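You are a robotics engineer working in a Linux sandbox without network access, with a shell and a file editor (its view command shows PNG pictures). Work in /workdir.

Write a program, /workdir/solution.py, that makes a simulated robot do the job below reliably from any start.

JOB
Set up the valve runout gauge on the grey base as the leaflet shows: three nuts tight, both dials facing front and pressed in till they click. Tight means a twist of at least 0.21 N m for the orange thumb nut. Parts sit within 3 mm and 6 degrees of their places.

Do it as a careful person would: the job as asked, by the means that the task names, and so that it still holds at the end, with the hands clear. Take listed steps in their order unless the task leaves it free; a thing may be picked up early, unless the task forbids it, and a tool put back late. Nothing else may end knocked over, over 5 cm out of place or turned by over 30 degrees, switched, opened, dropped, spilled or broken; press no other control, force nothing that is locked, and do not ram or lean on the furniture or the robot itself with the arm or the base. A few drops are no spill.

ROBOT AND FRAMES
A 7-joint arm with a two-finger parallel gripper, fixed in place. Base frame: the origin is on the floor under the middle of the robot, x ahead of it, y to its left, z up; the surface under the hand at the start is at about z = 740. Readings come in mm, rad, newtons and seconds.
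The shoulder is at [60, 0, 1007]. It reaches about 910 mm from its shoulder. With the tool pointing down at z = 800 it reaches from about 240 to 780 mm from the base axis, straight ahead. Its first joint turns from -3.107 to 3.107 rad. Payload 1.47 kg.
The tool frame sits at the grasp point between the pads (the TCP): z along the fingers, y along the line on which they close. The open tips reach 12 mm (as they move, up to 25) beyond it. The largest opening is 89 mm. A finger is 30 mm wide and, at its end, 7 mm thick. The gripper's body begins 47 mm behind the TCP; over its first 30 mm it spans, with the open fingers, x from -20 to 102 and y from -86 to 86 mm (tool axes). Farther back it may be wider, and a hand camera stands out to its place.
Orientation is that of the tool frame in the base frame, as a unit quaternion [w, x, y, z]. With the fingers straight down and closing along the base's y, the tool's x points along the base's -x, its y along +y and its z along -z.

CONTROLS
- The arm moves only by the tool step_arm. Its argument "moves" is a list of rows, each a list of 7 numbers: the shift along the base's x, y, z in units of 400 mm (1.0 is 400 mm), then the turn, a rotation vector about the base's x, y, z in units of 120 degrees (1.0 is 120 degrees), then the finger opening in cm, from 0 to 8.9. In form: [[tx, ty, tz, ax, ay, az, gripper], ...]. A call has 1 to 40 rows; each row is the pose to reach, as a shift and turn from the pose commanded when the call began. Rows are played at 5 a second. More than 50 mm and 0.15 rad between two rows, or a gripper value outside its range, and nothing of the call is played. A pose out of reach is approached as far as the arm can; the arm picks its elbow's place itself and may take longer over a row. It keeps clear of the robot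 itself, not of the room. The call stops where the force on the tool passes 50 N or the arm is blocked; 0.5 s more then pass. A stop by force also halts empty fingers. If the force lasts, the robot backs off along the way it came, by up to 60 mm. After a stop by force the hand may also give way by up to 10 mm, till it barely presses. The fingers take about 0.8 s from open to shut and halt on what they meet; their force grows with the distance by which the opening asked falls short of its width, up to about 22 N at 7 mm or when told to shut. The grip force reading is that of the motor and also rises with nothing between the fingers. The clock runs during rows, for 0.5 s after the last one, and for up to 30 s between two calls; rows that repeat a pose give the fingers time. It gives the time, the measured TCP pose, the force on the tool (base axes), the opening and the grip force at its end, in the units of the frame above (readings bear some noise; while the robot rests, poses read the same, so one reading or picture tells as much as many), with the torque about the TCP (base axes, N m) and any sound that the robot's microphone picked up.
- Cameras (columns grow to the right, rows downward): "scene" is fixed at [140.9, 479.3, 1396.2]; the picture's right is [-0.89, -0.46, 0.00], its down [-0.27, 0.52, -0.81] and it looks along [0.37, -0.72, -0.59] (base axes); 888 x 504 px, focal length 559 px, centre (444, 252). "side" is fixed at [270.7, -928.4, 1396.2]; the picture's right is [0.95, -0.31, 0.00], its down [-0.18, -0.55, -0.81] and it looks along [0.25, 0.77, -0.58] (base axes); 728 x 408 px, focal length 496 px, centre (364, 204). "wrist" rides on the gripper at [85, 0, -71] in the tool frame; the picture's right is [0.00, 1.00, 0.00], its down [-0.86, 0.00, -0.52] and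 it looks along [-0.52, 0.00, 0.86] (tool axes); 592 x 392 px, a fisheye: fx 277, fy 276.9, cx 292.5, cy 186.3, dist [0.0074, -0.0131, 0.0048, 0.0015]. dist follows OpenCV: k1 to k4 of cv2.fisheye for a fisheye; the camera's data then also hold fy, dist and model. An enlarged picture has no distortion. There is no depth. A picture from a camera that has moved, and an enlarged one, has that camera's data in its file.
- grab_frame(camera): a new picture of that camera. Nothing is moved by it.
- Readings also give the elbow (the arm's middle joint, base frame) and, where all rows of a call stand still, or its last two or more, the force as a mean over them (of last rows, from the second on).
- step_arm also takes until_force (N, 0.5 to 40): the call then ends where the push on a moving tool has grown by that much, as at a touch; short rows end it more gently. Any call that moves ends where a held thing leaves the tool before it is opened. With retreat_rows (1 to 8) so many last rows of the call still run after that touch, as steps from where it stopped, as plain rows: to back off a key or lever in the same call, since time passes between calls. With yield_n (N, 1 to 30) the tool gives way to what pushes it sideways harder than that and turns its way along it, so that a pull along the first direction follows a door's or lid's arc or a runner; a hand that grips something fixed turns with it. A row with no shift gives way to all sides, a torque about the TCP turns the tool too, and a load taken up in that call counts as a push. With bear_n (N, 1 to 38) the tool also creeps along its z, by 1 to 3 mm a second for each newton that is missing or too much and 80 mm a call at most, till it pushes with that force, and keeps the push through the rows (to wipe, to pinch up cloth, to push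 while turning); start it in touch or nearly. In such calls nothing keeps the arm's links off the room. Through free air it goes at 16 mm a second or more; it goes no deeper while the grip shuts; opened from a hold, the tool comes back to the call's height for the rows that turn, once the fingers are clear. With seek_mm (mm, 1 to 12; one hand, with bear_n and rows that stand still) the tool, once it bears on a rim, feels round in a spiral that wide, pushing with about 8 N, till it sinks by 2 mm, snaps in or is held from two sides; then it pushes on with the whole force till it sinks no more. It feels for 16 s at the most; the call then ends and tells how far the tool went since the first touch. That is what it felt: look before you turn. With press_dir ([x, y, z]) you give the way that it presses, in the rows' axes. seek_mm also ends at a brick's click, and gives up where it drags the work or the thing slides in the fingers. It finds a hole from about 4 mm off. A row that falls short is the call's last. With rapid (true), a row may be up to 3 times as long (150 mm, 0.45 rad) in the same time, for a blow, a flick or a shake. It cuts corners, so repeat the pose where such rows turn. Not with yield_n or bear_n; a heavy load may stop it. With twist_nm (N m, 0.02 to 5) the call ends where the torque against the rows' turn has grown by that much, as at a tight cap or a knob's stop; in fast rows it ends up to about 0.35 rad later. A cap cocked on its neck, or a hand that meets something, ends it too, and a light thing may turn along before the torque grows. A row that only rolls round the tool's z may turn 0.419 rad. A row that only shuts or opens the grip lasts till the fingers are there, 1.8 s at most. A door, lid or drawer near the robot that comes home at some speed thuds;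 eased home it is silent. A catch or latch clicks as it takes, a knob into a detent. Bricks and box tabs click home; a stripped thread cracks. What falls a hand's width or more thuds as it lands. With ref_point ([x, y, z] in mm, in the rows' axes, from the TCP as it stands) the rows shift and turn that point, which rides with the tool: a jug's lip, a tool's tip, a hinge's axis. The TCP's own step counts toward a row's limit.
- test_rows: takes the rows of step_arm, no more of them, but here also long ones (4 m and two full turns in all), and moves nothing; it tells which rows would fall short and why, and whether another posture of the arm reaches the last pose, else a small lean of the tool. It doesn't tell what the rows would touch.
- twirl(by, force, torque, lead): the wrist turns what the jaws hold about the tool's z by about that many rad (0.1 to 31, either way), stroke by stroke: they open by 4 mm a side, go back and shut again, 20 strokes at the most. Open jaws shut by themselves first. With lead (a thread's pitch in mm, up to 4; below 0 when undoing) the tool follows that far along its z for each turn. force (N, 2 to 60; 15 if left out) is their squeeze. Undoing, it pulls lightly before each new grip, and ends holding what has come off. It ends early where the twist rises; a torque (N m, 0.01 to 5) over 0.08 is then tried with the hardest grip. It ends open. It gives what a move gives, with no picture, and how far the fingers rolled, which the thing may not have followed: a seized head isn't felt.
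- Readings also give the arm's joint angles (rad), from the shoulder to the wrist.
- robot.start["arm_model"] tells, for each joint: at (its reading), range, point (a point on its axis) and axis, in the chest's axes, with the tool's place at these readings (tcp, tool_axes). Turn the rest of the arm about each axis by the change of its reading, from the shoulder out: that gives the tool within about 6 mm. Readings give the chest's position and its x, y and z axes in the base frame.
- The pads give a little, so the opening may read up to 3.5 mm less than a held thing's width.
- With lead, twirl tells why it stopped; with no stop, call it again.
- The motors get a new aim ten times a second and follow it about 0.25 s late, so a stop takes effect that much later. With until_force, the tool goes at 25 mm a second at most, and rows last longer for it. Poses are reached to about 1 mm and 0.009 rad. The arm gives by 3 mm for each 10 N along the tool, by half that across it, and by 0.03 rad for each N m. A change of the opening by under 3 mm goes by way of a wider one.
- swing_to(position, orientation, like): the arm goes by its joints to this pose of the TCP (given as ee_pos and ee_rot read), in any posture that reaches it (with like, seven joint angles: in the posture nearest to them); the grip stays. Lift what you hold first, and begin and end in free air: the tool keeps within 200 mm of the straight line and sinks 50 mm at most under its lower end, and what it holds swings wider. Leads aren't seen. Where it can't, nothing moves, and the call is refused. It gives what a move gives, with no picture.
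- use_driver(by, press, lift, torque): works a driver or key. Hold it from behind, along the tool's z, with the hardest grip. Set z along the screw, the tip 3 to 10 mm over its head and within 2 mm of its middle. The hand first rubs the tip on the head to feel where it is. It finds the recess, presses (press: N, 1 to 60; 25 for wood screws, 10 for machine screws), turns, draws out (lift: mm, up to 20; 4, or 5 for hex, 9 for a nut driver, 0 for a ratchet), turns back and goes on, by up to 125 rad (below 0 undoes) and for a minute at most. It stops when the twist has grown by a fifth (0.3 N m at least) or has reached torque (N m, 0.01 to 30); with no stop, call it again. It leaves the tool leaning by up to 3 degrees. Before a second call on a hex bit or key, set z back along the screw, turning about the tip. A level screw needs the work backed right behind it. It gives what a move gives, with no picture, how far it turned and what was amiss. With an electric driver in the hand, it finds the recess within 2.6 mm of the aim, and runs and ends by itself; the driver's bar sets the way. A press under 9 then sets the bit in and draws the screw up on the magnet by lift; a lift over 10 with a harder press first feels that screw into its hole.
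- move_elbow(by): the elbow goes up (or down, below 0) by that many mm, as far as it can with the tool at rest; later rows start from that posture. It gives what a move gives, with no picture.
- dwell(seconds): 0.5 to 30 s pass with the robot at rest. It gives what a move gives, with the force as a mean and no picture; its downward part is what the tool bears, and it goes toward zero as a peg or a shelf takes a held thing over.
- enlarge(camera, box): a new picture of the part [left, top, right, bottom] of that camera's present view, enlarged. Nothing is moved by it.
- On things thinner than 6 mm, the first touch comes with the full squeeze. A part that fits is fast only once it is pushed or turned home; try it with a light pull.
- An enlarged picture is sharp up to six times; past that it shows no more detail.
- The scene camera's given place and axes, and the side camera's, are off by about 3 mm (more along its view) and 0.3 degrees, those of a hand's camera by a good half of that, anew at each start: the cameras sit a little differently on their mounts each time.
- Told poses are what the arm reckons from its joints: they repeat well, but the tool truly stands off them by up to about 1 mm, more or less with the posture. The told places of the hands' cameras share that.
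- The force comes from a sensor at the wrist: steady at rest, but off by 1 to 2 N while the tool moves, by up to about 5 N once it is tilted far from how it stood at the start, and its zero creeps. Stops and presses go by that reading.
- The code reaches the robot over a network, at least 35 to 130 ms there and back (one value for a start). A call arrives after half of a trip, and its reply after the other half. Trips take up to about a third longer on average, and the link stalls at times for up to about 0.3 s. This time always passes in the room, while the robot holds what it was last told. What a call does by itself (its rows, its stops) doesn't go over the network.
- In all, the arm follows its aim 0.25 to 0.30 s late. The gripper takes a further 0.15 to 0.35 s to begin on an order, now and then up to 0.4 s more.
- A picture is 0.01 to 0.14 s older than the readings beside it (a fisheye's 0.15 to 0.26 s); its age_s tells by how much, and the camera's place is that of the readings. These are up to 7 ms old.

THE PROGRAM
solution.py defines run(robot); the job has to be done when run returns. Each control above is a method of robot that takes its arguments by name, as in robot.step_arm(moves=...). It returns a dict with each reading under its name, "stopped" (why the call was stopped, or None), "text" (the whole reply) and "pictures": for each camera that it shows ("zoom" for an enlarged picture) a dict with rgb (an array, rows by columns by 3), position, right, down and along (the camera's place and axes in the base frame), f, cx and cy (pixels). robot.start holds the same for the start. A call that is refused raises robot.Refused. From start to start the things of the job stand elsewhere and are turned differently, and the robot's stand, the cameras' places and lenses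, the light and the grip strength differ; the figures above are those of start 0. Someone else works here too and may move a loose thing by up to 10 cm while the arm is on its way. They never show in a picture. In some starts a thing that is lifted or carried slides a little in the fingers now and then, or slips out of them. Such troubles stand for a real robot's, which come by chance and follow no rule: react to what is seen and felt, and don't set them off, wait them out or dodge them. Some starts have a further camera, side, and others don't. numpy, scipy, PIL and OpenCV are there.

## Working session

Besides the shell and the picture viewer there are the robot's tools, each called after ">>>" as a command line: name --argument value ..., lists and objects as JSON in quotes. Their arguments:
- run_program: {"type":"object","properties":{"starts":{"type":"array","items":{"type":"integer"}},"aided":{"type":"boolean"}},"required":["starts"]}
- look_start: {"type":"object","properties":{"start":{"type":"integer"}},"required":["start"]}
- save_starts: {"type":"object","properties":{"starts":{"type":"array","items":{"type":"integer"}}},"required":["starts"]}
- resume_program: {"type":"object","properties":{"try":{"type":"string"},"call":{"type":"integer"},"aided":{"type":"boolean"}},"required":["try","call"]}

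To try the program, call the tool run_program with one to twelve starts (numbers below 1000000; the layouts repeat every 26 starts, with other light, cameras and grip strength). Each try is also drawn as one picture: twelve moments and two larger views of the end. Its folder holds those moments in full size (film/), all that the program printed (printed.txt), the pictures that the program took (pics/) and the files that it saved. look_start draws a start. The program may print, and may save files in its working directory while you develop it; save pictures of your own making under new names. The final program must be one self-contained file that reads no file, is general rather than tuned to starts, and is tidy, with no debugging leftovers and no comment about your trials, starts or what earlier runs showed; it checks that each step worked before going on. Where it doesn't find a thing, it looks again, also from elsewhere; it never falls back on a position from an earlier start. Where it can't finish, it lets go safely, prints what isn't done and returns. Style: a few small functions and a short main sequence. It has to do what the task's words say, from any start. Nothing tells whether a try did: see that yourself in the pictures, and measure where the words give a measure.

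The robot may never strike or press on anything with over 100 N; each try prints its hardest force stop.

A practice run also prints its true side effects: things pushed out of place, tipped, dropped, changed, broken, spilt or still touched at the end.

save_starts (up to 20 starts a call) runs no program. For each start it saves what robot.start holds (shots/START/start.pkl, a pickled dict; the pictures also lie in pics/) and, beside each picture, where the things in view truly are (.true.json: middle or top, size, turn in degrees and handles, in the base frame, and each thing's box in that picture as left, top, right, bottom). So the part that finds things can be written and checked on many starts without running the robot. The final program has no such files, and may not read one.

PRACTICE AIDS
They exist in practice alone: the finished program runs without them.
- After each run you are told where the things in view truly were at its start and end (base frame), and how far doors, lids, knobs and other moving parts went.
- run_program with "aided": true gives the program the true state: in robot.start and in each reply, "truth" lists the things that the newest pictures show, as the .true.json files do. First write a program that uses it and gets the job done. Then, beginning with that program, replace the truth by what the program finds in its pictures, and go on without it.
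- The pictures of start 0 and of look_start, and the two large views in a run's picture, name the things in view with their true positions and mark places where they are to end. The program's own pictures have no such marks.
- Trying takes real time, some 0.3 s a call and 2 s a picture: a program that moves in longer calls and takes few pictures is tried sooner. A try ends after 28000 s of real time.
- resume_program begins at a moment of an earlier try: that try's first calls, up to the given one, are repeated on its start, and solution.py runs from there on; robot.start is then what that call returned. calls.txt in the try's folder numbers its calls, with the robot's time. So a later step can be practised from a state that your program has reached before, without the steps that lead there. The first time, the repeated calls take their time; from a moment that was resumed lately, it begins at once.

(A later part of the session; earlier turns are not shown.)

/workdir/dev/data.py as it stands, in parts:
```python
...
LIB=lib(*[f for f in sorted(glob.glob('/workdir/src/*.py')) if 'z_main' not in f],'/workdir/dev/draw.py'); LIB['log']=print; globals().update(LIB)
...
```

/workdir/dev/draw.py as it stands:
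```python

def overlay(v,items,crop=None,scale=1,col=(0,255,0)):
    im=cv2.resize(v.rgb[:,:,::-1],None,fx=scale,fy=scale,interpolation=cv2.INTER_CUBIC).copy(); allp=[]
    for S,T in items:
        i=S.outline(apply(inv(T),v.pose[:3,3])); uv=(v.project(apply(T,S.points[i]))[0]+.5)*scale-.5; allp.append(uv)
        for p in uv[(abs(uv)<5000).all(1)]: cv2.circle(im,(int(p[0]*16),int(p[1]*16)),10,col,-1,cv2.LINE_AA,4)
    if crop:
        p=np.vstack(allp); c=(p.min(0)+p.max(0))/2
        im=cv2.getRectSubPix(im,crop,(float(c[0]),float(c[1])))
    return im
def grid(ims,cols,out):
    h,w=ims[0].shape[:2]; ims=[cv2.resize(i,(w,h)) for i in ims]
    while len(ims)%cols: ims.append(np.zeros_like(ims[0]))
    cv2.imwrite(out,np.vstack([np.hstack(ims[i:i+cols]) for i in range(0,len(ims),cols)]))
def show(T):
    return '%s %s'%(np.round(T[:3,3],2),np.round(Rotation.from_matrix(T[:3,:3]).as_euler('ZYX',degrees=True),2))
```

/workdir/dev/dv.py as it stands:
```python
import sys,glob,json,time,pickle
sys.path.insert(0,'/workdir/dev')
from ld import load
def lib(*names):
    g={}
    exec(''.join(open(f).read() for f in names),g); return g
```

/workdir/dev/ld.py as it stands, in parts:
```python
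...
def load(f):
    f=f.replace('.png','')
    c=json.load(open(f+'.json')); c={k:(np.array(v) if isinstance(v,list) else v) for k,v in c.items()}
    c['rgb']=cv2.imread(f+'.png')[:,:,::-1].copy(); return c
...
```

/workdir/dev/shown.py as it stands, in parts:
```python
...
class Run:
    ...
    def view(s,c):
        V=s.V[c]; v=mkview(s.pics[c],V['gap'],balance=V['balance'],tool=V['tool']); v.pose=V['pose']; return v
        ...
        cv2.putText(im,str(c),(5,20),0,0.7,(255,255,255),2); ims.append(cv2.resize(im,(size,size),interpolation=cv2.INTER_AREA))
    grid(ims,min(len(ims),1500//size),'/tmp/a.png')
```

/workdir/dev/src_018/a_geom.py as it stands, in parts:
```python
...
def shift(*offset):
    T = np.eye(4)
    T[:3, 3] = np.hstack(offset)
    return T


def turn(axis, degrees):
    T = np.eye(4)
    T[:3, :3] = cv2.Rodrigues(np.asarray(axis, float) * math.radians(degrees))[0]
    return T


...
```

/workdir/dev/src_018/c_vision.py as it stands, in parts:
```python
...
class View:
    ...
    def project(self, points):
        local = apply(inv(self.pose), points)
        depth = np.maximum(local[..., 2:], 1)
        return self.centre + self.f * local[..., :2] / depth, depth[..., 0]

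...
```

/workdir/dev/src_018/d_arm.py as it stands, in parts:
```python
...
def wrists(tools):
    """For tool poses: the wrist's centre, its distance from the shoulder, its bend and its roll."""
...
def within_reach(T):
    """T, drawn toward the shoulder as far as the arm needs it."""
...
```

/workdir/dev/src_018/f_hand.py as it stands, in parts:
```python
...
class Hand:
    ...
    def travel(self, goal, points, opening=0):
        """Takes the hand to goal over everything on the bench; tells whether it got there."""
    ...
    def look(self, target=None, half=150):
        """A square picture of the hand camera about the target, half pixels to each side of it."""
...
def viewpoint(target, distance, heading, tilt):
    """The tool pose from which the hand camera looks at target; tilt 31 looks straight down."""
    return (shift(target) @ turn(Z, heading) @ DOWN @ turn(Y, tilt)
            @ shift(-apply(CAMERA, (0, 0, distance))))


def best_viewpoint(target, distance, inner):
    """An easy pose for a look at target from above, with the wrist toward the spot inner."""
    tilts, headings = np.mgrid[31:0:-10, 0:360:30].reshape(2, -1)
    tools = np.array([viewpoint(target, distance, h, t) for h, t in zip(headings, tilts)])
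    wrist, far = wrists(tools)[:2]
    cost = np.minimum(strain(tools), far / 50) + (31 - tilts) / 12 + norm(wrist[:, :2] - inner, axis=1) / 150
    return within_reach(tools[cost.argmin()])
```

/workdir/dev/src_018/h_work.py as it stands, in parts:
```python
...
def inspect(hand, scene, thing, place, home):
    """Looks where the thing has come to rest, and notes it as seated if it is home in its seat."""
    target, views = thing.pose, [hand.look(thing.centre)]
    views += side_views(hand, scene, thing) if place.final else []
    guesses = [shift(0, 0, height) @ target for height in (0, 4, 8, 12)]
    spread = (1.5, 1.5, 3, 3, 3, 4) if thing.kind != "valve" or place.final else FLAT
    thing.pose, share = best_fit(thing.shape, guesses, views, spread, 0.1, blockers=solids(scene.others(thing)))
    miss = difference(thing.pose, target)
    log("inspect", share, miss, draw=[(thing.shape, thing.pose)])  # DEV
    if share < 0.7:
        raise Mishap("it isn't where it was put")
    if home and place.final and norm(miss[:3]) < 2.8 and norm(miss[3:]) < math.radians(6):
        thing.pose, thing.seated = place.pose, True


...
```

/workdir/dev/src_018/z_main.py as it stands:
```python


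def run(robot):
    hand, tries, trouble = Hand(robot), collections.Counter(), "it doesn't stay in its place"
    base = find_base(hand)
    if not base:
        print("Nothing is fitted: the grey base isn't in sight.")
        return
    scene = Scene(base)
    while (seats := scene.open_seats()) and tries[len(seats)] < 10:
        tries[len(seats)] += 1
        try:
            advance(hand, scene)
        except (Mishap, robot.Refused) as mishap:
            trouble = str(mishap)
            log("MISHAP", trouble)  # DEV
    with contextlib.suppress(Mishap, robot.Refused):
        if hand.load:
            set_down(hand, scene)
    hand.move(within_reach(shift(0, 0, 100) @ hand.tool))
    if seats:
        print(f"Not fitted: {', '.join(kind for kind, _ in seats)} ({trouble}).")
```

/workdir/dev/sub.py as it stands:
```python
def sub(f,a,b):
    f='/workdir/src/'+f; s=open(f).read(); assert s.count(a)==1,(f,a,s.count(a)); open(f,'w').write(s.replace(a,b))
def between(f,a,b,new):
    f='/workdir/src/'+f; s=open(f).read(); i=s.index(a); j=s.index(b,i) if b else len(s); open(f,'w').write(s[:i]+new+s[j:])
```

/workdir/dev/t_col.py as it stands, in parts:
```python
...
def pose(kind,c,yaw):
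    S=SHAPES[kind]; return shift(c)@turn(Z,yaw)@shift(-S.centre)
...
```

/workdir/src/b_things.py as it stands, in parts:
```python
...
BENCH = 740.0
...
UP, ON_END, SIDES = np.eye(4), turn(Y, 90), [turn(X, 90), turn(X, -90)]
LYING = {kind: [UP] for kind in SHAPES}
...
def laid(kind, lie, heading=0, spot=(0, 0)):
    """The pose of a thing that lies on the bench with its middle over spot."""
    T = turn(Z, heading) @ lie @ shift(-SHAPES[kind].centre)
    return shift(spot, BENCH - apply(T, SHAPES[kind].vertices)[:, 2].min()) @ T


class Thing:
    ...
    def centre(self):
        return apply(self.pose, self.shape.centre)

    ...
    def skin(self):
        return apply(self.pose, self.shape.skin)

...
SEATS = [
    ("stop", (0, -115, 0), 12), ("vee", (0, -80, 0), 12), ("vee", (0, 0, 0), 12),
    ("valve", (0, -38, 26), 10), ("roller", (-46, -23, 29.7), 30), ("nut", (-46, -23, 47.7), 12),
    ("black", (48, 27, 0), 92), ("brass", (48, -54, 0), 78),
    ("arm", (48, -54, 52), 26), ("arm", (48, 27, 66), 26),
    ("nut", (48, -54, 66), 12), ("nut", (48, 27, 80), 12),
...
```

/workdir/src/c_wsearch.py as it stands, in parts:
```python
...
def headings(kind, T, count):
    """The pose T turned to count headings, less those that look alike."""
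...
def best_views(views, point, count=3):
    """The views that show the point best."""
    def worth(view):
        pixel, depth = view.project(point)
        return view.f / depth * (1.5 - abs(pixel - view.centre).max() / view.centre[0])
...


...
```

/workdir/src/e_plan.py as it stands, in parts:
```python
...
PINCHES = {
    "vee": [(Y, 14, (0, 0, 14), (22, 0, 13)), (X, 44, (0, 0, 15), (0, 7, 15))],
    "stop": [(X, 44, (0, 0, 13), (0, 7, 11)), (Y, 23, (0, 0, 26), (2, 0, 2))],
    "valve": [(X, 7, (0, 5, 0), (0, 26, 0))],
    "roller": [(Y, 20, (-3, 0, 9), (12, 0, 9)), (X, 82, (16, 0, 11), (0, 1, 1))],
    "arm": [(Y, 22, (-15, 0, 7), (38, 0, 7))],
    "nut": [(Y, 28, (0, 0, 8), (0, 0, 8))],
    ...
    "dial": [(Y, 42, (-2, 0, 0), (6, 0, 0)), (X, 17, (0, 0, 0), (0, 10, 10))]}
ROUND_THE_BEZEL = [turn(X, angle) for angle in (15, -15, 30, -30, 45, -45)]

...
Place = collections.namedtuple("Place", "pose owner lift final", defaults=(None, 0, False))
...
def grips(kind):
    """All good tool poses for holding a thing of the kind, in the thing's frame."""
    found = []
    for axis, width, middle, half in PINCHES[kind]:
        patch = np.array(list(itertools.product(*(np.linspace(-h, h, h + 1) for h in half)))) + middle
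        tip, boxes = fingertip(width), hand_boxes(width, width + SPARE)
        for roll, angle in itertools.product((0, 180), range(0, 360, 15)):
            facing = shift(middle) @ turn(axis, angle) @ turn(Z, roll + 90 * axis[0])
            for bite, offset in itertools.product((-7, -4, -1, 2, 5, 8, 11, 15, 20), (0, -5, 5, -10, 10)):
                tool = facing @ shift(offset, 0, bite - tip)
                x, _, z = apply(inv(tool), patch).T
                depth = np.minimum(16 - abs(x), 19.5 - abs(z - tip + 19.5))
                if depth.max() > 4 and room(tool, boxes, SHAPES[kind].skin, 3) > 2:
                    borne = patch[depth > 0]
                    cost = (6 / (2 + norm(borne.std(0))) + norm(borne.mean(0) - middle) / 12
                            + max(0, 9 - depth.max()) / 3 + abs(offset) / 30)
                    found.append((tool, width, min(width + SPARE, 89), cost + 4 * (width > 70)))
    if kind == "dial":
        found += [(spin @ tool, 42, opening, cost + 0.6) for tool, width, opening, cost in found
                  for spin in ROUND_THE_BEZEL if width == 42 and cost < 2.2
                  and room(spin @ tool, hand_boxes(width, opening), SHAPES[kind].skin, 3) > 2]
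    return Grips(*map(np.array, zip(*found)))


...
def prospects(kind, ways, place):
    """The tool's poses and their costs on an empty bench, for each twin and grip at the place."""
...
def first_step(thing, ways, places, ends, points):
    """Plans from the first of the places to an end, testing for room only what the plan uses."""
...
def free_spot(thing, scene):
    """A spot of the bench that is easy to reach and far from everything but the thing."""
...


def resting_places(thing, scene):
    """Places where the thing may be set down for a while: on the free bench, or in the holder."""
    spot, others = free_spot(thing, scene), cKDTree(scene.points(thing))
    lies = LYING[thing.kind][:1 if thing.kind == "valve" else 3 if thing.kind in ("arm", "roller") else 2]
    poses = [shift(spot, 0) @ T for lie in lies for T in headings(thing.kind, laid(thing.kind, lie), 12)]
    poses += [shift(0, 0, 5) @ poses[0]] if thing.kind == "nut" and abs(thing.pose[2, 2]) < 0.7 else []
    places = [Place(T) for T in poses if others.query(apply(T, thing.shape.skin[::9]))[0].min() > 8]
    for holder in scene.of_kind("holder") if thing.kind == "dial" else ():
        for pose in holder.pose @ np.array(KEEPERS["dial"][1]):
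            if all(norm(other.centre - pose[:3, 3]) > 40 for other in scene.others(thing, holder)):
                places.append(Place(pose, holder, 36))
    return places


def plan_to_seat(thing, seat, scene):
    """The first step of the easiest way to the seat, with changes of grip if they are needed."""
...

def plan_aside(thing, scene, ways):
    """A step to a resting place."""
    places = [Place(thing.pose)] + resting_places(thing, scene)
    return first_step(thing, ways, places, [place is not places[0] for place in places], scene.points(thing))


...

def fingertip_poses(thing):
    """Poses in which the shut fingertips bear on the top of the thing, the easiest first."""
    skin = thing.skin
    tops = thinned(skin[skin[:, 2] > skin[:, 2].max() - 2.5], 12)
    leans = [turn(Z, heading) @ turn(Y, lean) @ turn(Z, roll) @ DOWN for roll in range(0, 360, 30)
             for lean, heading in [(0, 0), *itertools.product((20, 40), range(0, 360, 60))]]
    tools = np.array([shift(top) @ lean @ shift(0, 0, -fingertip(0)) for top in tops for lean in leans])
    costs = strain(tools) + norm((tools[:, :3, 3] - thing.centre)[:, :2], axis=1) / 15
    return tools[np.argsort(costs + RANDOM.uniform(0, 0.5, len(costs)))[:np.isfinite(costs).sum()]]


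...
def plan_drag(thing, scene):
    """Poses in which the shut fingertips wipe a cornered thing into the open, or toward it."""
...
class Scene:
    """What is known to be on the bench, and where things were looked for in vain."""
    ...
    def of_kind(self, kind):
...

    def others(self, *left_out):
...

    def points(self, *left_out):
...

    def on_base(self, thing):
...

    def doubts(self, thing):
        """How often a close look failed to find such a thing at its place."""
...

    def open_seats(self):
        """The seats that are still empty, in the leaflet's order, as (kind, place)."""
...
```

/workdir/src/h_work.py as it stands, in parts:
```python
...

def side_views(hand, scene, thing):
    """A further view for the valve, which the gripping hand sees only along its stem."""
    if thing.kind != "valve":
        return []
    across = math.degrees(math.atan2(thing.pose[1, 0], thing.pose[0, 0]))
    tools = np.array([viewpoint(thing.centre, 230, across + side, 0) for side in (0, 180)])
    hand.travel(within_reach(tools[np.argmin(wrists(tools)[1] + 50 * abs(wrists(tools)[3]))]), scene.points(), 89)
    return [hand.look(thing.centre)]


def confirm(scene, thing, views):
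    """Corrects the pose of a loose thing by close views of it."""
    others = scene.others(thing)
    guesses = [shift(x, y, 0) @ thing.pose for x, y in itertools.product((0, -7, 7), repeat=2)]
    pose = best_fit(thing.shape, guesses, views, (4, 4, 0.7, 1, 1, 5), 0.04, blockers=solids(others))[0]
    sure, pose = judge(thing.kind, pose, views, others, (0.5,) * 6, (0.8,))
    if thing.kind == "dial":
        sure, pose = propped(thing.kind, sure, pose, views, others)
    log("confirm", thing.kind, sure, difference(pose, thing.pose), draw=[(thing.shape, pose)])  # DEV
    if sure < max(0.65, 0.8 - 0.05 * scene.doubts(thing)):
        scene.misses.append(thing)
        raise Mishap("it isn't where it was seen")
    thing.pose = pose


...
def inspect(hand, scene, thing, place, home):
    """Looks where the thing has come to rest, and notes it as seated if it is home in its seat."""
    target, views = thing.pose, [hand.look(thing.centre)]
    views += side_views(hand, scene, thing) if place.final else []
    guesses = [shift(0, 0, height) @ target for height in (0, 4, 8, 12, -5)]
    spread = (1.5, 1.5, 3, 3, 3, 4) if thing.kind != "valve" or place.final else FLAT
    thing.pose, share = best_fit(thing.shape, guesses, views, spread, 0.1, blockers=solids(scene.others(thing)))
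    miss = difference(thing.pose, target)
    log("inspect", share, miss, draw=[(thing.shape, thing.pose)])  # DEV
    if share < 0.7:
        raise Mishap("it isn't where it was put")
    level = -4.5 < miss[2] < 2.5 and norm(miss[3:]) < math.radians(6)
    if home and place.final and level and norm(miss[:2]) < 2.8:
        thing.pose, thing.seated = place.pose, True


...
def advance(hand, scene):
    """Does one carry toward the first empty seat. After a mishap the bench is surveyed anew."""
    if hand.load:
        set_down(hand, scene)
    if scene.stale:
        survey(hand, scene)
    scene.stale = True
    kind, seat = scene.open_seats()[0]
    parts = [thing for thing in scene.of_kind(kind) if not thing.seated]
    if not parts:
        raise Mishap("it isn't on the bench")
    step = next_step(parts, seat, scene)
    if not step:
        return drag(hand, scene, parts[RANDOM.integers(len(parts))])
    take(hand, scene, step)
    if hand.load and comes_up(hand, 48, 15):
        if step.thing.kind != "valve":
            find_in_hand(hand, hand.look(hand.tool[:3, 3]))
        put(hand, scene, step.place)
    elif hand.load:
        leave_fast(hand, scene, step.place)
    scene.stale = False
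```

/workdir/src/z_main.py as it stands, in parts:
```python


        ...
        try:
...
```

```bash
cd /workdir/dev && grep -h 'found roller\|found vee\|cand vee' ../runs/020_start33/log.txt | cut -c1-100; grep -h 'found arm' ../runs/020_start37/log.txt | tail -9 | cut -c1-100; cat > crops.py <<'EOF'
# crops.py RUN:first:last:x,y,z[:n] ... : raw crops of the best views of a point
from shown import *
ims=[]; H=int(os.environ.get('H',90)); S=int(os.environ.get('S',370))
for a in sys.argv[1:]:
    name,c0,c1,p,*n=a.split(':'); r=Run(name); P=np.array(p.split(','),float); vs={r.view(c):c for c in sorted(r.V) if int(c0)<=c<=int(c1)}
    for v in best_views(vs,P,int(n[0]) if n else 2):
        px=v.project(P)[0].astype(int)+300; im=np.pad(v.rgb,((300,300),(300,300),(0,0)))[px[1]-H:px[1]+H,px[0]-H:px[0]+H,::-1]
        im=cv2.resize(im,(S,S),interpolation=cv2.INTER_CUBIC); cv2.putText(im,str(vs[v]),(5,20),0,0.7,(255,255,255),2); ims.append(im)
grid(ims,min(len(ims),1500//S),'/tmp/a.png')
EOF
python3 crops.py 020_start33:94:129:678,-156,775 020_start33:130:132:678,-156,775:1 020_start33:300:318:536,-238,750:1 020_start33:420:440:475,-198,750  020_start37:211:247:611,473,755:1 020_start37:423:442:560,435,750:1
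```

```text
28 found vee 0.99 <[ 569.4 -168.3  740.1] [  0.   -0.  120.5]>
28 found vee 0.98 <[689.2 202.1 740.1] [ 0.   0.  82.9]>
28 found roller 0.95 <[536.2 -72.6 740.3] [ 0.  -0.1 56.5]>
56 found vee 0.98 <[ 569.2 -168.   740.3] [  0.    0.  120.6]>
56 found vee 0.97 <[689.4 202.2 740.1] [ 0.  -0.  83.5]>
56 found roller 0.94 <[536.1 -72.6 740.5] [-0.  -0.1 56.5]>
113 found vee 0.99 <[ 569.2 -168.3  740.3] [ -0.    0.  120.8]>
113 cand vee 0.66 <[570.1 468.5 770. ] [-153.4  -94.1    0. ]>
113 found roller 0.95 <[535.9 -72.6 740.6] [-0.  -0.1 56.5]>
129 found vee 0.93 <[ 677.7 -155.1  765.4] [  -1.    85.3 -158.4]>
149 found vee 0.98 <[ 569.2 -168.5  740.3] [ -0.1   0.  120.5]>
149 found vee 0.91 <[ 678.  -155.2  765.5] [  -1.    85.3 -158.4]>
149 found roller 0.95 <[536.  -72.6 740.6] [-0.  -0.1 56.5]>
172 found vee 0.99 <[ 569.3 -168.3  740.4] [ -0.    0.  120.6]>
172 found vee 0.84 <[ 677.9 -155.4  765.5] [  0.8 -85.3 158.4]>
172 found roller 0.96 <[536.2 -72.5 740.7] [-0.  -0.1 56.5]>
191 found vee 0.99 <[ 569.1 -168.4  740.1] [  0.    0.  120.5]>
191 found vee 0.77 <[ 677.6 -155.5  765.5] [  0.8 -85.3 158.3]>
191 found roller 0.95 <[535.9 -72.7 740.9] [ 0.  -0.1 56.4]>
267 found roller 0.97 <[ 492.9 -150.7  740. ] [-0.   0.  56.1]>
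289 found roller 0.95 <[ 492.7 -150.1  740.1] [ 0.1 -0.4 55.7]>
318 found roller 0.91 <[ 509.5 -216.6  757.7] [ 99.9 -27.1 -10.3]>
370 found roller 0.93 <[ 500.8 -210.4  750.1] [ 87.4 -25.  -24.9]>
394 found roller 0.95 <[ 499.5 -190.3  750.4] [ 87.5 -25.  -24.8]>
415 found roller 0.95 <[ 483.2 -189.4  750.2] [ 87.4 -25.2 -25.1]>
437 found roller 0.95 <[ 468.5 -186.   750.1] [ 87.2 -26.1 -26. ]>
247 found arm 0.78 <[611.3 473.2 765.5] [ -25.5 -169.7  -19.1]>
268 found arm 0.78 <[610.9 456.8 754. ] [ 25.9 178.1   0.1]>
290 found arm 0.99 <[606.3 451.5 754. ] [ 25.9 178.1   0.1]>
312 found arm 0.98 <[594.2 447.5 754. ] [ 25.  178.2   0.1]>
336 found arm 0.99 <[584.4 445.4 754. ] [ 27.  178.    0.1]>
375 found arm 0.99 <[577.2 447.3 754.2] [ 27.1 177.9   0. ]>
397 found arm 0.99 <[569.8 447.2 754. ] [ 26.3 178.1   0. ]>
418 found arm 1.00 <[558.  439.7 754. ] [ 27.2 177.9   0. ]>
442 found arm 0.99 <[552.3 440.4 754. ] [ 27.5 177.9   0. ]>
```

View /tmp/a.png

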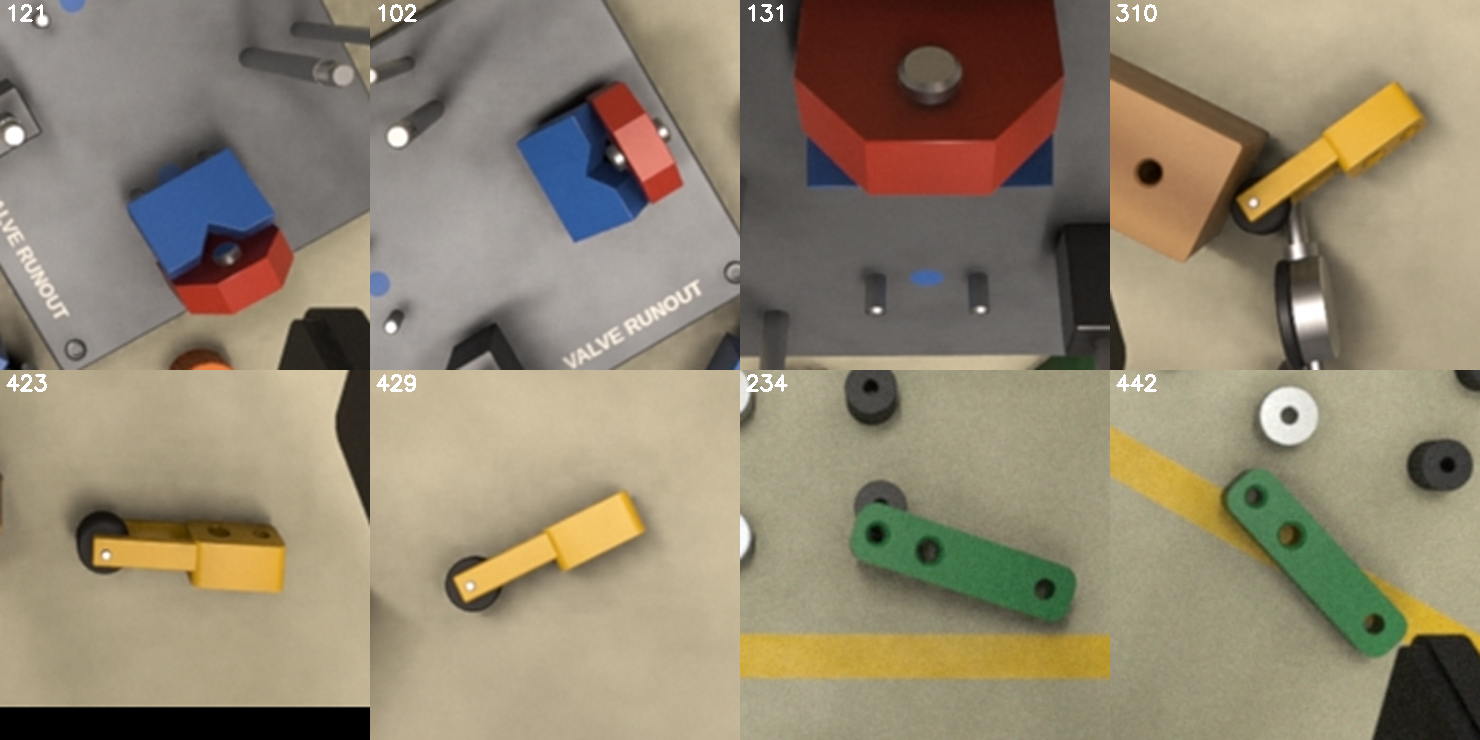

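```bash
cd /workdir/dev && python3 - <<'EOF'
from sub import *
sub('e_plan.py','''(X, 82, (16, 0, 11), (0, 1, 1))],
    "arm": [(Y, 22, (-15, 0, 7), (38, 0, 7))],''','''(X, 82, (16, 0, 11), (0, 1, 1)),
               (Z, 18, (-5, 0, 9), (14, 9, 0))],
    "arm": [(Y, 22, (-15, 0, 7), (38, 0, 7)), (Z, 14, (-15, 0, 7), (38, 10, 0))],''')
sub('e_plan.py','''ROUND_THE_BEZEL =''','''# How far a thing may be tipped about its x and its y (degrees) and still fall on its feet.
TIPS = {"arm": (42, 62), "roller": (32, 60), "nut": (40, 40), "vee": (12, 42), "stop": (10, 35)}
ROUND_THE_BEZEL =''')
sub('e_plan.py','''            facing = shift(middle) @ turn(axis, angle) @ turn(Z, roll + 90 * axis[0])
''','''            facing = shift(middle) @ turn(axis, angle) @ turn(np.cross(Y, axis), 90) @ turn(Z, roll)
''')
sub('e_plan.py','''    poses += [shift(0, 0, 5) @ poses[0]] if thing.kind == "nut" and abs(thing.pose[2, 2]) < 0.7 else []
''','')
sub('e_plan.py','''[:1 if thing.kind == "valve" else 3 if thing.kind in ("arm", "roller") else 2]''','''[:{"valve": 1, "arm": 4, "roller": 4}.get(thing.kind, 2)]''')
between('e_plan.py','def plan_aside(','def fingertip_poses(','''def plan_upright(thing, scene):
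    """The first step toward letting go of an overturned thing so that it falls on its feet."""
    if thing.kind not in TIPS or thing.pose[2, 2] > 0.7:
        return None
    spot, places = free_spot(thing, scene), [Place(thing.pose)] + resting_places(thing, scene)
    tips = [turn(axis, part * most) for axis, most in zip((X, Y), TIPS[thing.kind]) for part in (-1, 1)]
    tipped = [Place(shift(spot, 2) @ T) for tip in tips for T in headings(thing.kind, laid(thing.kind, tip), 12)]
    ends = [False] * len(places) + [True] * len(tipped)
    return first_step(thing, grips(thing.kind), places + tipped, ends, scene.points(thing))


def plan_aside(thing, scene, ways):
    """A step to a resting place."""
    places = [Place(thing.pose)] + resting_places(thing, scene)
    return first_step(thing, ways, places, [place is not places[0] for place in places], scene.points(thing))


def next_step(parts, seat, scene):
    """Brings one of the parts nearer to the seat, or takes away what is in its way."""
    steps = ([step for thing in parts if (step := plan_to_seat(thing, seat, scene))]
             or [step for thing in parts if (step := plan_upright(thing, scene))])
    if steps:
        return min(steps, key=lambda step: step.cost)
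    neighbours = [thing for thing in scene.others(*parts) if thing.kind in PINCHES and not thing.seated
                  and any(cKDTree(part.skin).query(thing.skin)[0].min() < 25 for part in parts)]
    return next(filter(None, (plan_aside(thing, scene, grips(thing.kind)) for thing in neighbours)), None)


''')
sub('h_work.py','''    step = next_step(parts, seat, scene)
''','''    parts = list(filter(scene.on_base, parts)) or parts
    step = next_step(parts, seat, scene)
''')
sub('h_work.py',"for height in (0, 4, 8, 12, -5)]","for height in (0, 4, 8, 12)]")
between('h_work.py','def side_views(','def confirm(','''def side_views(hand, scene, thing):
    """A further view of the valve, which the gripping hand sees along its stem, or of a doubtful thing."""
    if thing.kind == "valve":
        across = math.degrees(math.atan2(thing.pose[1, 0], thing.pose[0, 0]))
        tools = np.array([viewpoint(thing.centre, 230, across + side, 0) for side in (0, 180)])
        tool = within_reach(tools[np.argmin(wrists(tools)[1] + 50 * abs(wrists(tools)[3]))])
    elif scene.doubts(thing):
        tool = best_viewpoint(thing.centre, 270, (400, thing.centre[1]))
    else:
        return []
    hand.travel(tool, scene.points(), 89)
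    return [hand.look(thing.centre)]


''')
sub('z_main.py','tries[len(seats)] < 10','tries[len(seats)] < 20')
EOF
cat > t_lies.py <<'EOF'
# t_lies.py kinds : can the planner bring a thing from every lie to its seat?
from data import *
LIB['log']=lambda *a: None
scenes=pickle.load(open('/workdir/dev/scenes.pkl','rb')); rng=np.random.default_rng(int(os.environ.get('SEED',0)))
for kind in sys.argv[1].split(','):
  for li,lie in enumerate(LYING[kind]):
    out=f'{kind} lie{li}: '; t0=time.time()
    for rep in range(int(os.environ.get('N',3))):
        things=[Thing(*x) for x in scenes[rng.integers(13)]]; scene=Scene(things[0]); scene.things=things
        last=max(i for i,s in enumerate(SEATS) if s[0]==kind); idx=rng.choice([i for i,s in enumerate(SEATS) if s[0]==kind])
        for k,at,lift in SEATS[:idx]:
            t=[t for t in scene.of_kind(k) if not t.seated][0]; t.pose=scene.base.pose@shift(at); t.seated=True
        thing=[t for t in scene.of_kind(kind) if not t.seated][0]; tree=cKDTree(scene.points(thing))
        while True:
            thing.pose=laid(kind,lie,rng.uniform(0,360),(rng.uniform(400,780),scene.base.centre[1]+rng.uniform(-300,300)))
            if tree.query(thing.skin)[0].min()>15 and not scene.on_base(thing): break
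        seat=scene.open_seats()[0][1]; out+=' | %d,%d'%tuple(thing.centre[:2])
        for n in range(6):
            p=next_step([thing],seat,scene)
            if not p:
                try: path=plan_drag(thing,scene); thing.pose=shift((path[-1]-path[0])[:3,3])@thing.pose; out+=' drag'; continue
                except Mishap: out+=' NONE'; break
            T=p.place.pose; p.thing.pose=T; out+=' '+('' if p.thing is thing else p.thing.kind)+'%.0f'%(p.cost-4)+'w%d'%p.width
            if p.place.final: out+=' ok'; break
            if not p.place.owner and p.thing.skin[:,2].min()>BENCH+1.5:
                out+='(tip %.0f,%.0f)'%tuple(np.degrees(np.arcsin(T[2,:2]))); p.thing.pose=laid(kind,UP,np.degrees(np.arctan2(T[1,0],T[0,0])),p.thing.centre[:2])
        else: out+=' FAIL'
    print(out,'  %.0fs'%(time.time()-t0),flush=True)
EOF
(timeout 570 python3 t_lies.py arm,nut,black,brass,valve,stop > /tmp/p1.txt 2>&1 & timeout 570 python3 t_lies.py roller,vee,dial > /tmp/p2.txt 2>&1; wait; cat /tmp/p1.txt /tmp/p2.txt)
```

```text
arm lie0:  | 415,-200 2w22 ok | 466,159 2w22 ok | 560,-492 2w22 ok   1s
arm lie1:  | 451,-76 6w14(tip -62,-0) 2w22 ok | 584,323 6w14(tip 62,0) 2w22 ok | 486,-135 6w14(tip -62,-0) 2w22 ok   1s
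arm lie2:  | 571,-31 6w14(tip 62,0) 2w22 ok | 475,205 6w14(tip -62,0) 2w22 ok | 635,87 6w14(tip 62,0) 2w22 ok   1s
arm lie3:  | 405,108 drag drag drag drag drag drag FAIL | 456,173 drag drag drag drag drag drag FAIL | 582,-270 drag drag drag drag drag drag FAIL   8s
nut lie0:  | 501,112 3w28 ok | 415,128 3w28 ok | 594,198 3w28 ok   1s
nut lie1:  | 491,122 4w28(tip -40,-0) 3w28 ok | 509,-6 4w28(tip -40,0) 3w28 ok | 540,120 5w28(tip -40,-0) 3w28 ok   2s
black lie0:  | 455,-166 4w20 ok | 416,83 4w20 ok | 647,-45 4w20 ok   5s
black lie1:  | 585,226 11w20 ok | 502,158 11w20 ok | 671,-109 19w20 11w20 ok   2s
brass lie0:  | 693,276 4w20 ok | 474,-12 3w20 ok | 427,89 3w20 ok   6s
brass lie1:  | 467,-177 11w20 ok | 433,-72 11w20 ok | 579,37 11w20 ok   1s
valve lie0:  | 462,-5 3w7 ok | 474,125 3w7 ok | 469,268 3w7 ok   1s
valve lie1:  | 582,126 5w7 ok | 558,-34 5w7 ok | 712,179 5w7 ok   0s
stop lie0:  | 446,50 2w44 ok | 415,216 2w44 ok | 602,177 2w44 ok   1s
stop lie1:  | 448,25 6w44 ok | 741,-306 drag 6w44 ok | 462,120 6w44 ok   2s
stop lie2:  | 484,-23 7w23 ok | 670,220 5w23(tip -35,0) 2w44 ok | 428,-161 6w23 ok   1s
stop lie3:  | 549,284 17w44 6w44 ok | 427,-348 18w44 6w44 ok | 472,275 17w44 6w44 ok   1s
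roller lie0:  | 415,-200 2w20 ok | 606,250 2w20 ok | 466,107 2w20 ok   2s
roller lie1:  | 513,43 8w18(tip 60,-0) 2w20 ok | 545,239 7w18(tip -60,-0) 2w20 ok | 486,-135 7w18(tip -60,-0) 2w20 ok   2s
roller lie2:  | 571,-31 6w18(tip -60,-0) 2w20 ok | 434,-61 27w18 21w82 ok | 440,166 22w82 ok   1s
roller lie3:  | 567,162 13w20 8w20(tip -60,0) 2w20 ok | 635,238 8w20(tip -60,-0) 2w20 ok | 601,109 8w20(tip -60,0) 2w20 ok   2s
vee lie0:  | 405,108 2w44 ok | 456,173 1w14 ok | 582,-270 1w14 ok   1s
vee lie1:  | 501,112 14w44 2w14 ok | 425,194 9w44 ok | 563,269 13w44 ok   1s
vee lie2:  | 491,122 9w14 ok | 509,-6 12w14 ok | 540,120 12w14 2w14 ok   3s
vee lie3:  | 455,-166 22w44 9w44 ok | 647,-345 drag drag brass1w20 26w44 9w44 ok | 448,209 22w44 9w44 ok   5s
dial lie0:  | 530,237 8w42 ok | 734,127 14w42 7w42 ok | 671,-309 8w42 ok   5s
dial lie1:  | 693,276 17w42 1w17 ok | 471,41 16w42 1w17 ok | 628,167 24w42 16w42 1w17 ok   3s
dial lie2:  | 682,-303 3w17 ok | 675,-257 7w17 ok | 579,137 3w17 ok   0s
dial lie3:  | 462,-5 3w17 ok | 435,-63 3w17 ok | 585,183 4w17 ok   0s
dial lie4:  | 424,139 7w42 ok | 560,116 7w42 ok | 699,169 14w42 7w42 ok   1s
dial lie5:  | 485,-142 12w42 1w17 ok | 442,-115 14w42 1w17 ok | 723,-275 14w42 1w17 ok   2s
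```

```bash
cd /workdir/dev && cat > /tmp/t.py <<'EOF'
import sys; sys.path.insert(0,'/workdir/dev')
from data import *
kind='arm'; ways=grips(kind); print(len(ways.poses))
def best(lies,dz=0):
    return np.min([prospects(kind,ways,Place(shift(480,0,dz)@T))[1].min(0) for lie in lies for T in headings(kind,laid(kind,lie),12)],axis=0)
a=best([turn(X,180)])
ang=np.degrees(np.arctan2(ways.poses[:,0,2],ways.poses[:,2,2])).round()
for t in (62,70,76):
  b=best([turn(Y,t),turn(Y,-t)],2)
  print(t,{int(x):(round(float(a[(ang==x)&(ways.widths==22)].min()),1),round(float(b[(ang==x)&(ways.widths==22)].min()),1),round(float((a+b)[(ang==x)&(ways.widths==22)].min()),1)) for x in (0,30,45,60,75)})
EOF
python3 /tmp/t.py
```

```text
3196
62 {0: (0.8, inf, inf), 30: (3.1, inf, inf), 45: (4.5, inf, inf), 60: (5.6, 3.1, inf), 75: (inf, 3.4, inf)}
70 {0: (0.8, inf, inf), 30: (3.1, inf, inf), 45: (4.5, 3.4, inf), 60: (5.6, 2.5, 10.0), 75: (inf, 2.9, inf)}
76 {0: (0.8, inf, inf), 30: (3.1, inf, inf), 45: (4.5, 2.9, inf), 60: (5.6, 2.1, 9.6), 75: (inf, 2.7, inf)}
```

```bash
cd /workdir/dev && python3 - <<'EOF'
from sub import *
sub('e_plan.py','"arm": (42, 62)','"arm": (42, 69)')
EOF
(N=5 SEED=1 timeout 570 python3 t_lies.py arm,stop > /tmp/p1.txt 2>&1 & N=5 SEED=1 timeout 570 python3 t_lies.py roller,vee > /tmp/p2.txt 2>&1; wait; cat /tmp/p1.txt /tmp/p2.txt | grep -v lie0); python3 brief.py 020_start26 020_start28 020_start29 020_start30 020_start31 020_start35 020_start36 020_start38 | cut -c1-400
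```

```text
arm lie1:  | 632,191 6w14(tip -69,0) 2w22 ok | 686,-270 6w14(tip 69,0) 2w22 ok | 504,-405 6w14(tip 69,-0) 2w22 ok | 457,79 6w14(tip 69,0) 2w22 ok | 624,-395 7w14(tip -0,42) 2w22 ok   2s
arm lie2:  | 493,99 6w14(tip 69,0) 2w22 ok | 423,284 6w14(tip 69,0) 2w22 ok | 563,161 6w14(tip 69,0) 2w22 ok | 427,-255 6w14(tip 69,0) 2w22 ok | 448,14 6w14(tip 69,0) 2w22 ok   2s
arm lie3:  | 429,-216 10w22(tip 69,0) 2w22 ok | 592,60 10w22(tip -69,0) 2w22 ok | 447,130 10w22(tip -69,-0) 2w22 ok | 488,145 10w22(tip 69,-0) 2w22 ok | 517,-172 10w22(tip 69,-0) 2w22 ok   2s
stop lie1:  | 458,-52 6w44 ok | 756,-346 7w44 ok | 437,34 7w44 ok | 412,-152 13w44 6w44 ok | 431,-180 11w44 ok   1s
stop lie2:  | 409,-371 9w23 ok | 645,209 4w23(tip -35,-0) 2w44 ok | 424,-310 6w23 ok | 419,-283 6w23 ok | 401,8 6w23 ok   1s
stop lie3:  | 643,-382 21w44 6w44 ok | 466,-119 21w44 6w44 ok | 716,-478 23w44 11w44 2w44 ok | 446,169 18w44 6w44 ok | 533,374 17w44 6w44 ok   2s
roller lie1:  | 594,240 9w18(tip 60,0) 2w20 ok | 645,-77 6w18(tip -60,0) 2w20 ok | 749,86 7w18(tip 60,-0) 2w20 ok | 715,-324 8w18(tip 60,-0) 2w20 ok | 462,14 6w18(tip -60,-0) 2w20 ok   3s
roller lie2:  | 497,98 7w18(tip -60,0) 2w20 ok | 626,140 23w82 ok | 512,151 27w18 21w82 ok | 456,268 21w82 ok | 721,-286 21w82 ok   2s
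roller lie3:  | 476,233 8w20(tip -60,-0) 2w20 ok | 591,-300 13w20 8w20(tip -60,-0) 2w20 ok | 568,-234 13w20 8w20(tip -60,0) 2w20 ok | 515,240 13w20 8w20(tip -60,0) 2w20 ok | 410,57 12w20(tip -60,0) 2w20 ok   4s
vee lie1:  | 576,172 12w44 ok | 713,-372 17w44 9w44 ok | 663,-311 14w44 9w44 ok | 532,243 9w44 ok | 424,-327 9w44 ok   1s
vee lie2:  | 773,-209 7w14(tip -42,0) 2w44 ok | 638,-291 9w14 ok | 716,-278 4w14(tip -42,0) 2w44 ok | 446,169 9w14 ok | 535,57 8w14 ok   2s
vee lie3:  | 475,-123 22w44 9w44 ok | 759,217 25w44 9w44 ok | 414,-154 drag 27w44 14w44 1w14 ok | 499,24 21w44 9w44 ok | 504,-157 22w44 9w44 ok   3s
## 020_start26

9 #0 stop t26: 39 low 8.1
43 #1 vee t119: 55 low 8.0 |2 vee
73 #3 valve t174: 87 pushed [-0.10 -3.70 -0.00 | -0.08 -0.08 0.00] [-0.2  0.7  0. ]
93 #4 roller t212: 97 gap 0.00/20; 99 MISHAP the grip failed |5 roller |6 nut
156 #7 black t519: 167 low 87.1; 168 low 76.8; 169 low -1.9
172 #8 brass t552: 184 low -2.2; 187 inspect 1.00 [0.1 0.1 -2.2|-1 0 -0] |9 arm
202 #10 arm t615: 213 low 23.4 |11 nut |12 nut |13 nut |14 nut
296 #15 dial t1101: 298 confirm dial 0.67 [2.0 1.5 -0.2|0 -0 -2]; 298 MISHAP it isn't where it was seen |16 dial
331 #17 dial t1193: 343 MISHAP the hand didn't get to its place
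343 #18 dial t1216: 372 gap 39.50/42 |19 dial
399 end real 1884 t1355
## 020_start28
 |0 stop |1 vee
60 #2 vee t156: 71 low 9.0
75 #3 valve t183: 89 pushed [-0.50 -3.70 -0.20 | -0.16 -0.16 0.08] [ 0.4  1.  -0.8] |4 roller |5 nut |6 black |7 brass
163 #8 arm t516: 175 low 12.9 |9 arm |10 nut |11 nut
243 #12 dial t982: 245 confirm dial -0.30 [-1.6 -0.4 0.0|0 -0 -0]; 245 MISHAP it isn't where it was seen
245 #13 dial t989: 272 gap 40.60/42
282 #14 dial t1088: 286 confirm dial 0.91 [-2.3 -1.7 -2.9|-11 5 0] |15 dial |16 dial
316 end real 1547 t1158
## 020_start29
 |0 stop
44 #1 vee t127: 56 low 9.0; 57 low 8.9; 58 sought [-0.29 0.73 -0.91 | 0.51 0.12 -0.25] [-0.3  1.6  1.2] |2 vee
76 #3 valve t196: 90 pushed [0.20 -4.60 -0.30 | 0.16 0.00 0.00] [ 0.6  1.6 -1. ] |4 roller |5 nut |6 black |7 brass
163 #8 arm t536: 174 low 13.0 |9 arm |10 nut |11 nut |12 nut |13 nut |14 dial |15 dial
299 end real 1533 t1136
## 020_start30

11 #0 stop t32: 41 low 8.1
45 #1 vee t130: 57 low 8.8; 58 low 8.9; 59 sought [0.04 1.96 -0.85 | -0.66 -0.19 0.05] [-0.4  0.7  0.4]
63 #2 vee t169: 74 low 9.3
78 #3 valve t195: 92 pushed [-1.00 -3.40 -0.20 | 0.00 0.00 -0.00] [ 0.2  1.7 -0.1]
98 #4 roller t236: 100 confirm roller 0.00 [-0.2 -1.8 0.1|0 -0 0]; 100 MISHAP it isn't where it was seen |5 roller |6 nut
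157 #7 black t531: 168 low -2.2
171 #8 brass t566: 183 low -2.0; 186 inspect 1.00 [0.1 -0.0 -1.9|0 1 -0] |9 arm |10 arm |11 nut |12 nut |13 nut |14 dial
293 #15 dial t1115: 297 confirm dial 0.60 [1.2 0.8 -0.5|-0 -0 0]; 297 MISHAP it isn't where it was seen
297 #16 dial t1129: 319 confirm dial 0.86 [-0.4 1.3 -4.3|-1 -13 2]
319 #17 dial t1208: 321 confirm dial 0.69 [0.7 -0.0 -0.0|0 -0 -1]; 321 MISHAP it isn't where it was seen
321 #18 dial t1210: 341 confirm dial 0.65 [0.5 0.3 -0.0|0 0 2]; 341 MISHAP it isn't where it was seen
341 #19 dial t1285: 359 cand dial 0.72 <[ 426.6 -156.5  748.5] [ 41.8  80.3 -51.1]>; 376 found dial 0.78 <[ 426.4 -156.7  752.2]; 378 confirm dial 0.94 [0.3 0.4 -3.8|-11 -8 1] |20 dial
396 end real 2236 t1459
## 020_start31
 |0 stop |1 vee
57 #2 vee t151: 69 low 8.9
73 #3 valve t181: 89 inspect 0.86 [2.9 3.1 -0.0|0 0 -1]
89 #4 valve t213: 102 low 8.6; 103 low 5.5; 104 low 5.4; 110 low 6.7; 111 low 6.8; 117 low 7.0; 118 low 7.0; 119 MISHAP it doesn't go in
119 #5 valve t261: 154 low 3.8; 155 low 3.8; 156 pushed [-0.20 -2.70 0.20 | -0.00 0.02 0.16] [0.2 1.1 0.2] |6 roller
176 #7 nut t380: 180 gap 0.00/28; 182 MISHAP the grip failed |8 nut
228 #9 black t646: 239 low 5.2 |10 brass |11 arm
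271 #12 arm t730: 282 low 13.3 |13 nut |14 nut |15 nut |16 dial
364 #17 dial t1232: 370 held 0.95 [-0.8 0.1 -0.6|-0 0 5] |18 dial
394 end real 1800 t1299
## 020_start35
 |0 stop
42 #1 vee t126: 53 low 7.7 |2 vee
71 #3 valve t184: 85 pushed [0.60 -4.00 -0.00 | -0.00 -0.16 0.00] [-0.3  1.7 -1. ] |4 roller |5 nut
131 #6 black t458: 142 low -1.8 |7 brass
159 #8 arm t520: 170 low 22.5; 171 low 13.9; 172 low 12.8 |9 arm |10 nut |11 nut |12 dial |13 dial
272 end real 1412 t1048
## 020_start36

9 #0 stop t24: 29 confirm stop 0.00 [0.4 2.2 0.0|-0 -0 1]; 29 MISHAP it isn't where it was seen |1 stop |2 vee |3 vee
90 #4 valve t224: 104 pushed [-0.70 -2.40 0.30 | -0.08 -0.08 -0.00] [ 0.1  0.8 -0.3] |5 roller |6 nut
149 #7 black t486: 161 low 37.7 |8 brass |9 arm |10 arm |11 nut |12 nut |13 nut |14 dial |15 dial |16 dial
319 end real 1571 t1152
## 020_start38
 |0 stop |1 vee |2 vee
70 #3 valve t181: 84 pushed [0.00 -3.90 -0.10 | -0.16 -0.16 0.00] [ 0.   1.1 -0.1]; 90 inspect 1.01 [0.6 -0.5 1.8|-2 0 1] |4 roller |5 nut
129 #6 black t448: 140 low 31.9
144 #7 brass t485: 155 low 47.7 |8 arm
173 #9 arm t552: 184 low 13.5 |10 nut |11 nut
238 #12 dial t1005: 242 gap 39.20/42
252 #13 dial t1038: 265 low 2.2; 266 low 2.2 |14 dial
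284 end real 1567 t1107
```

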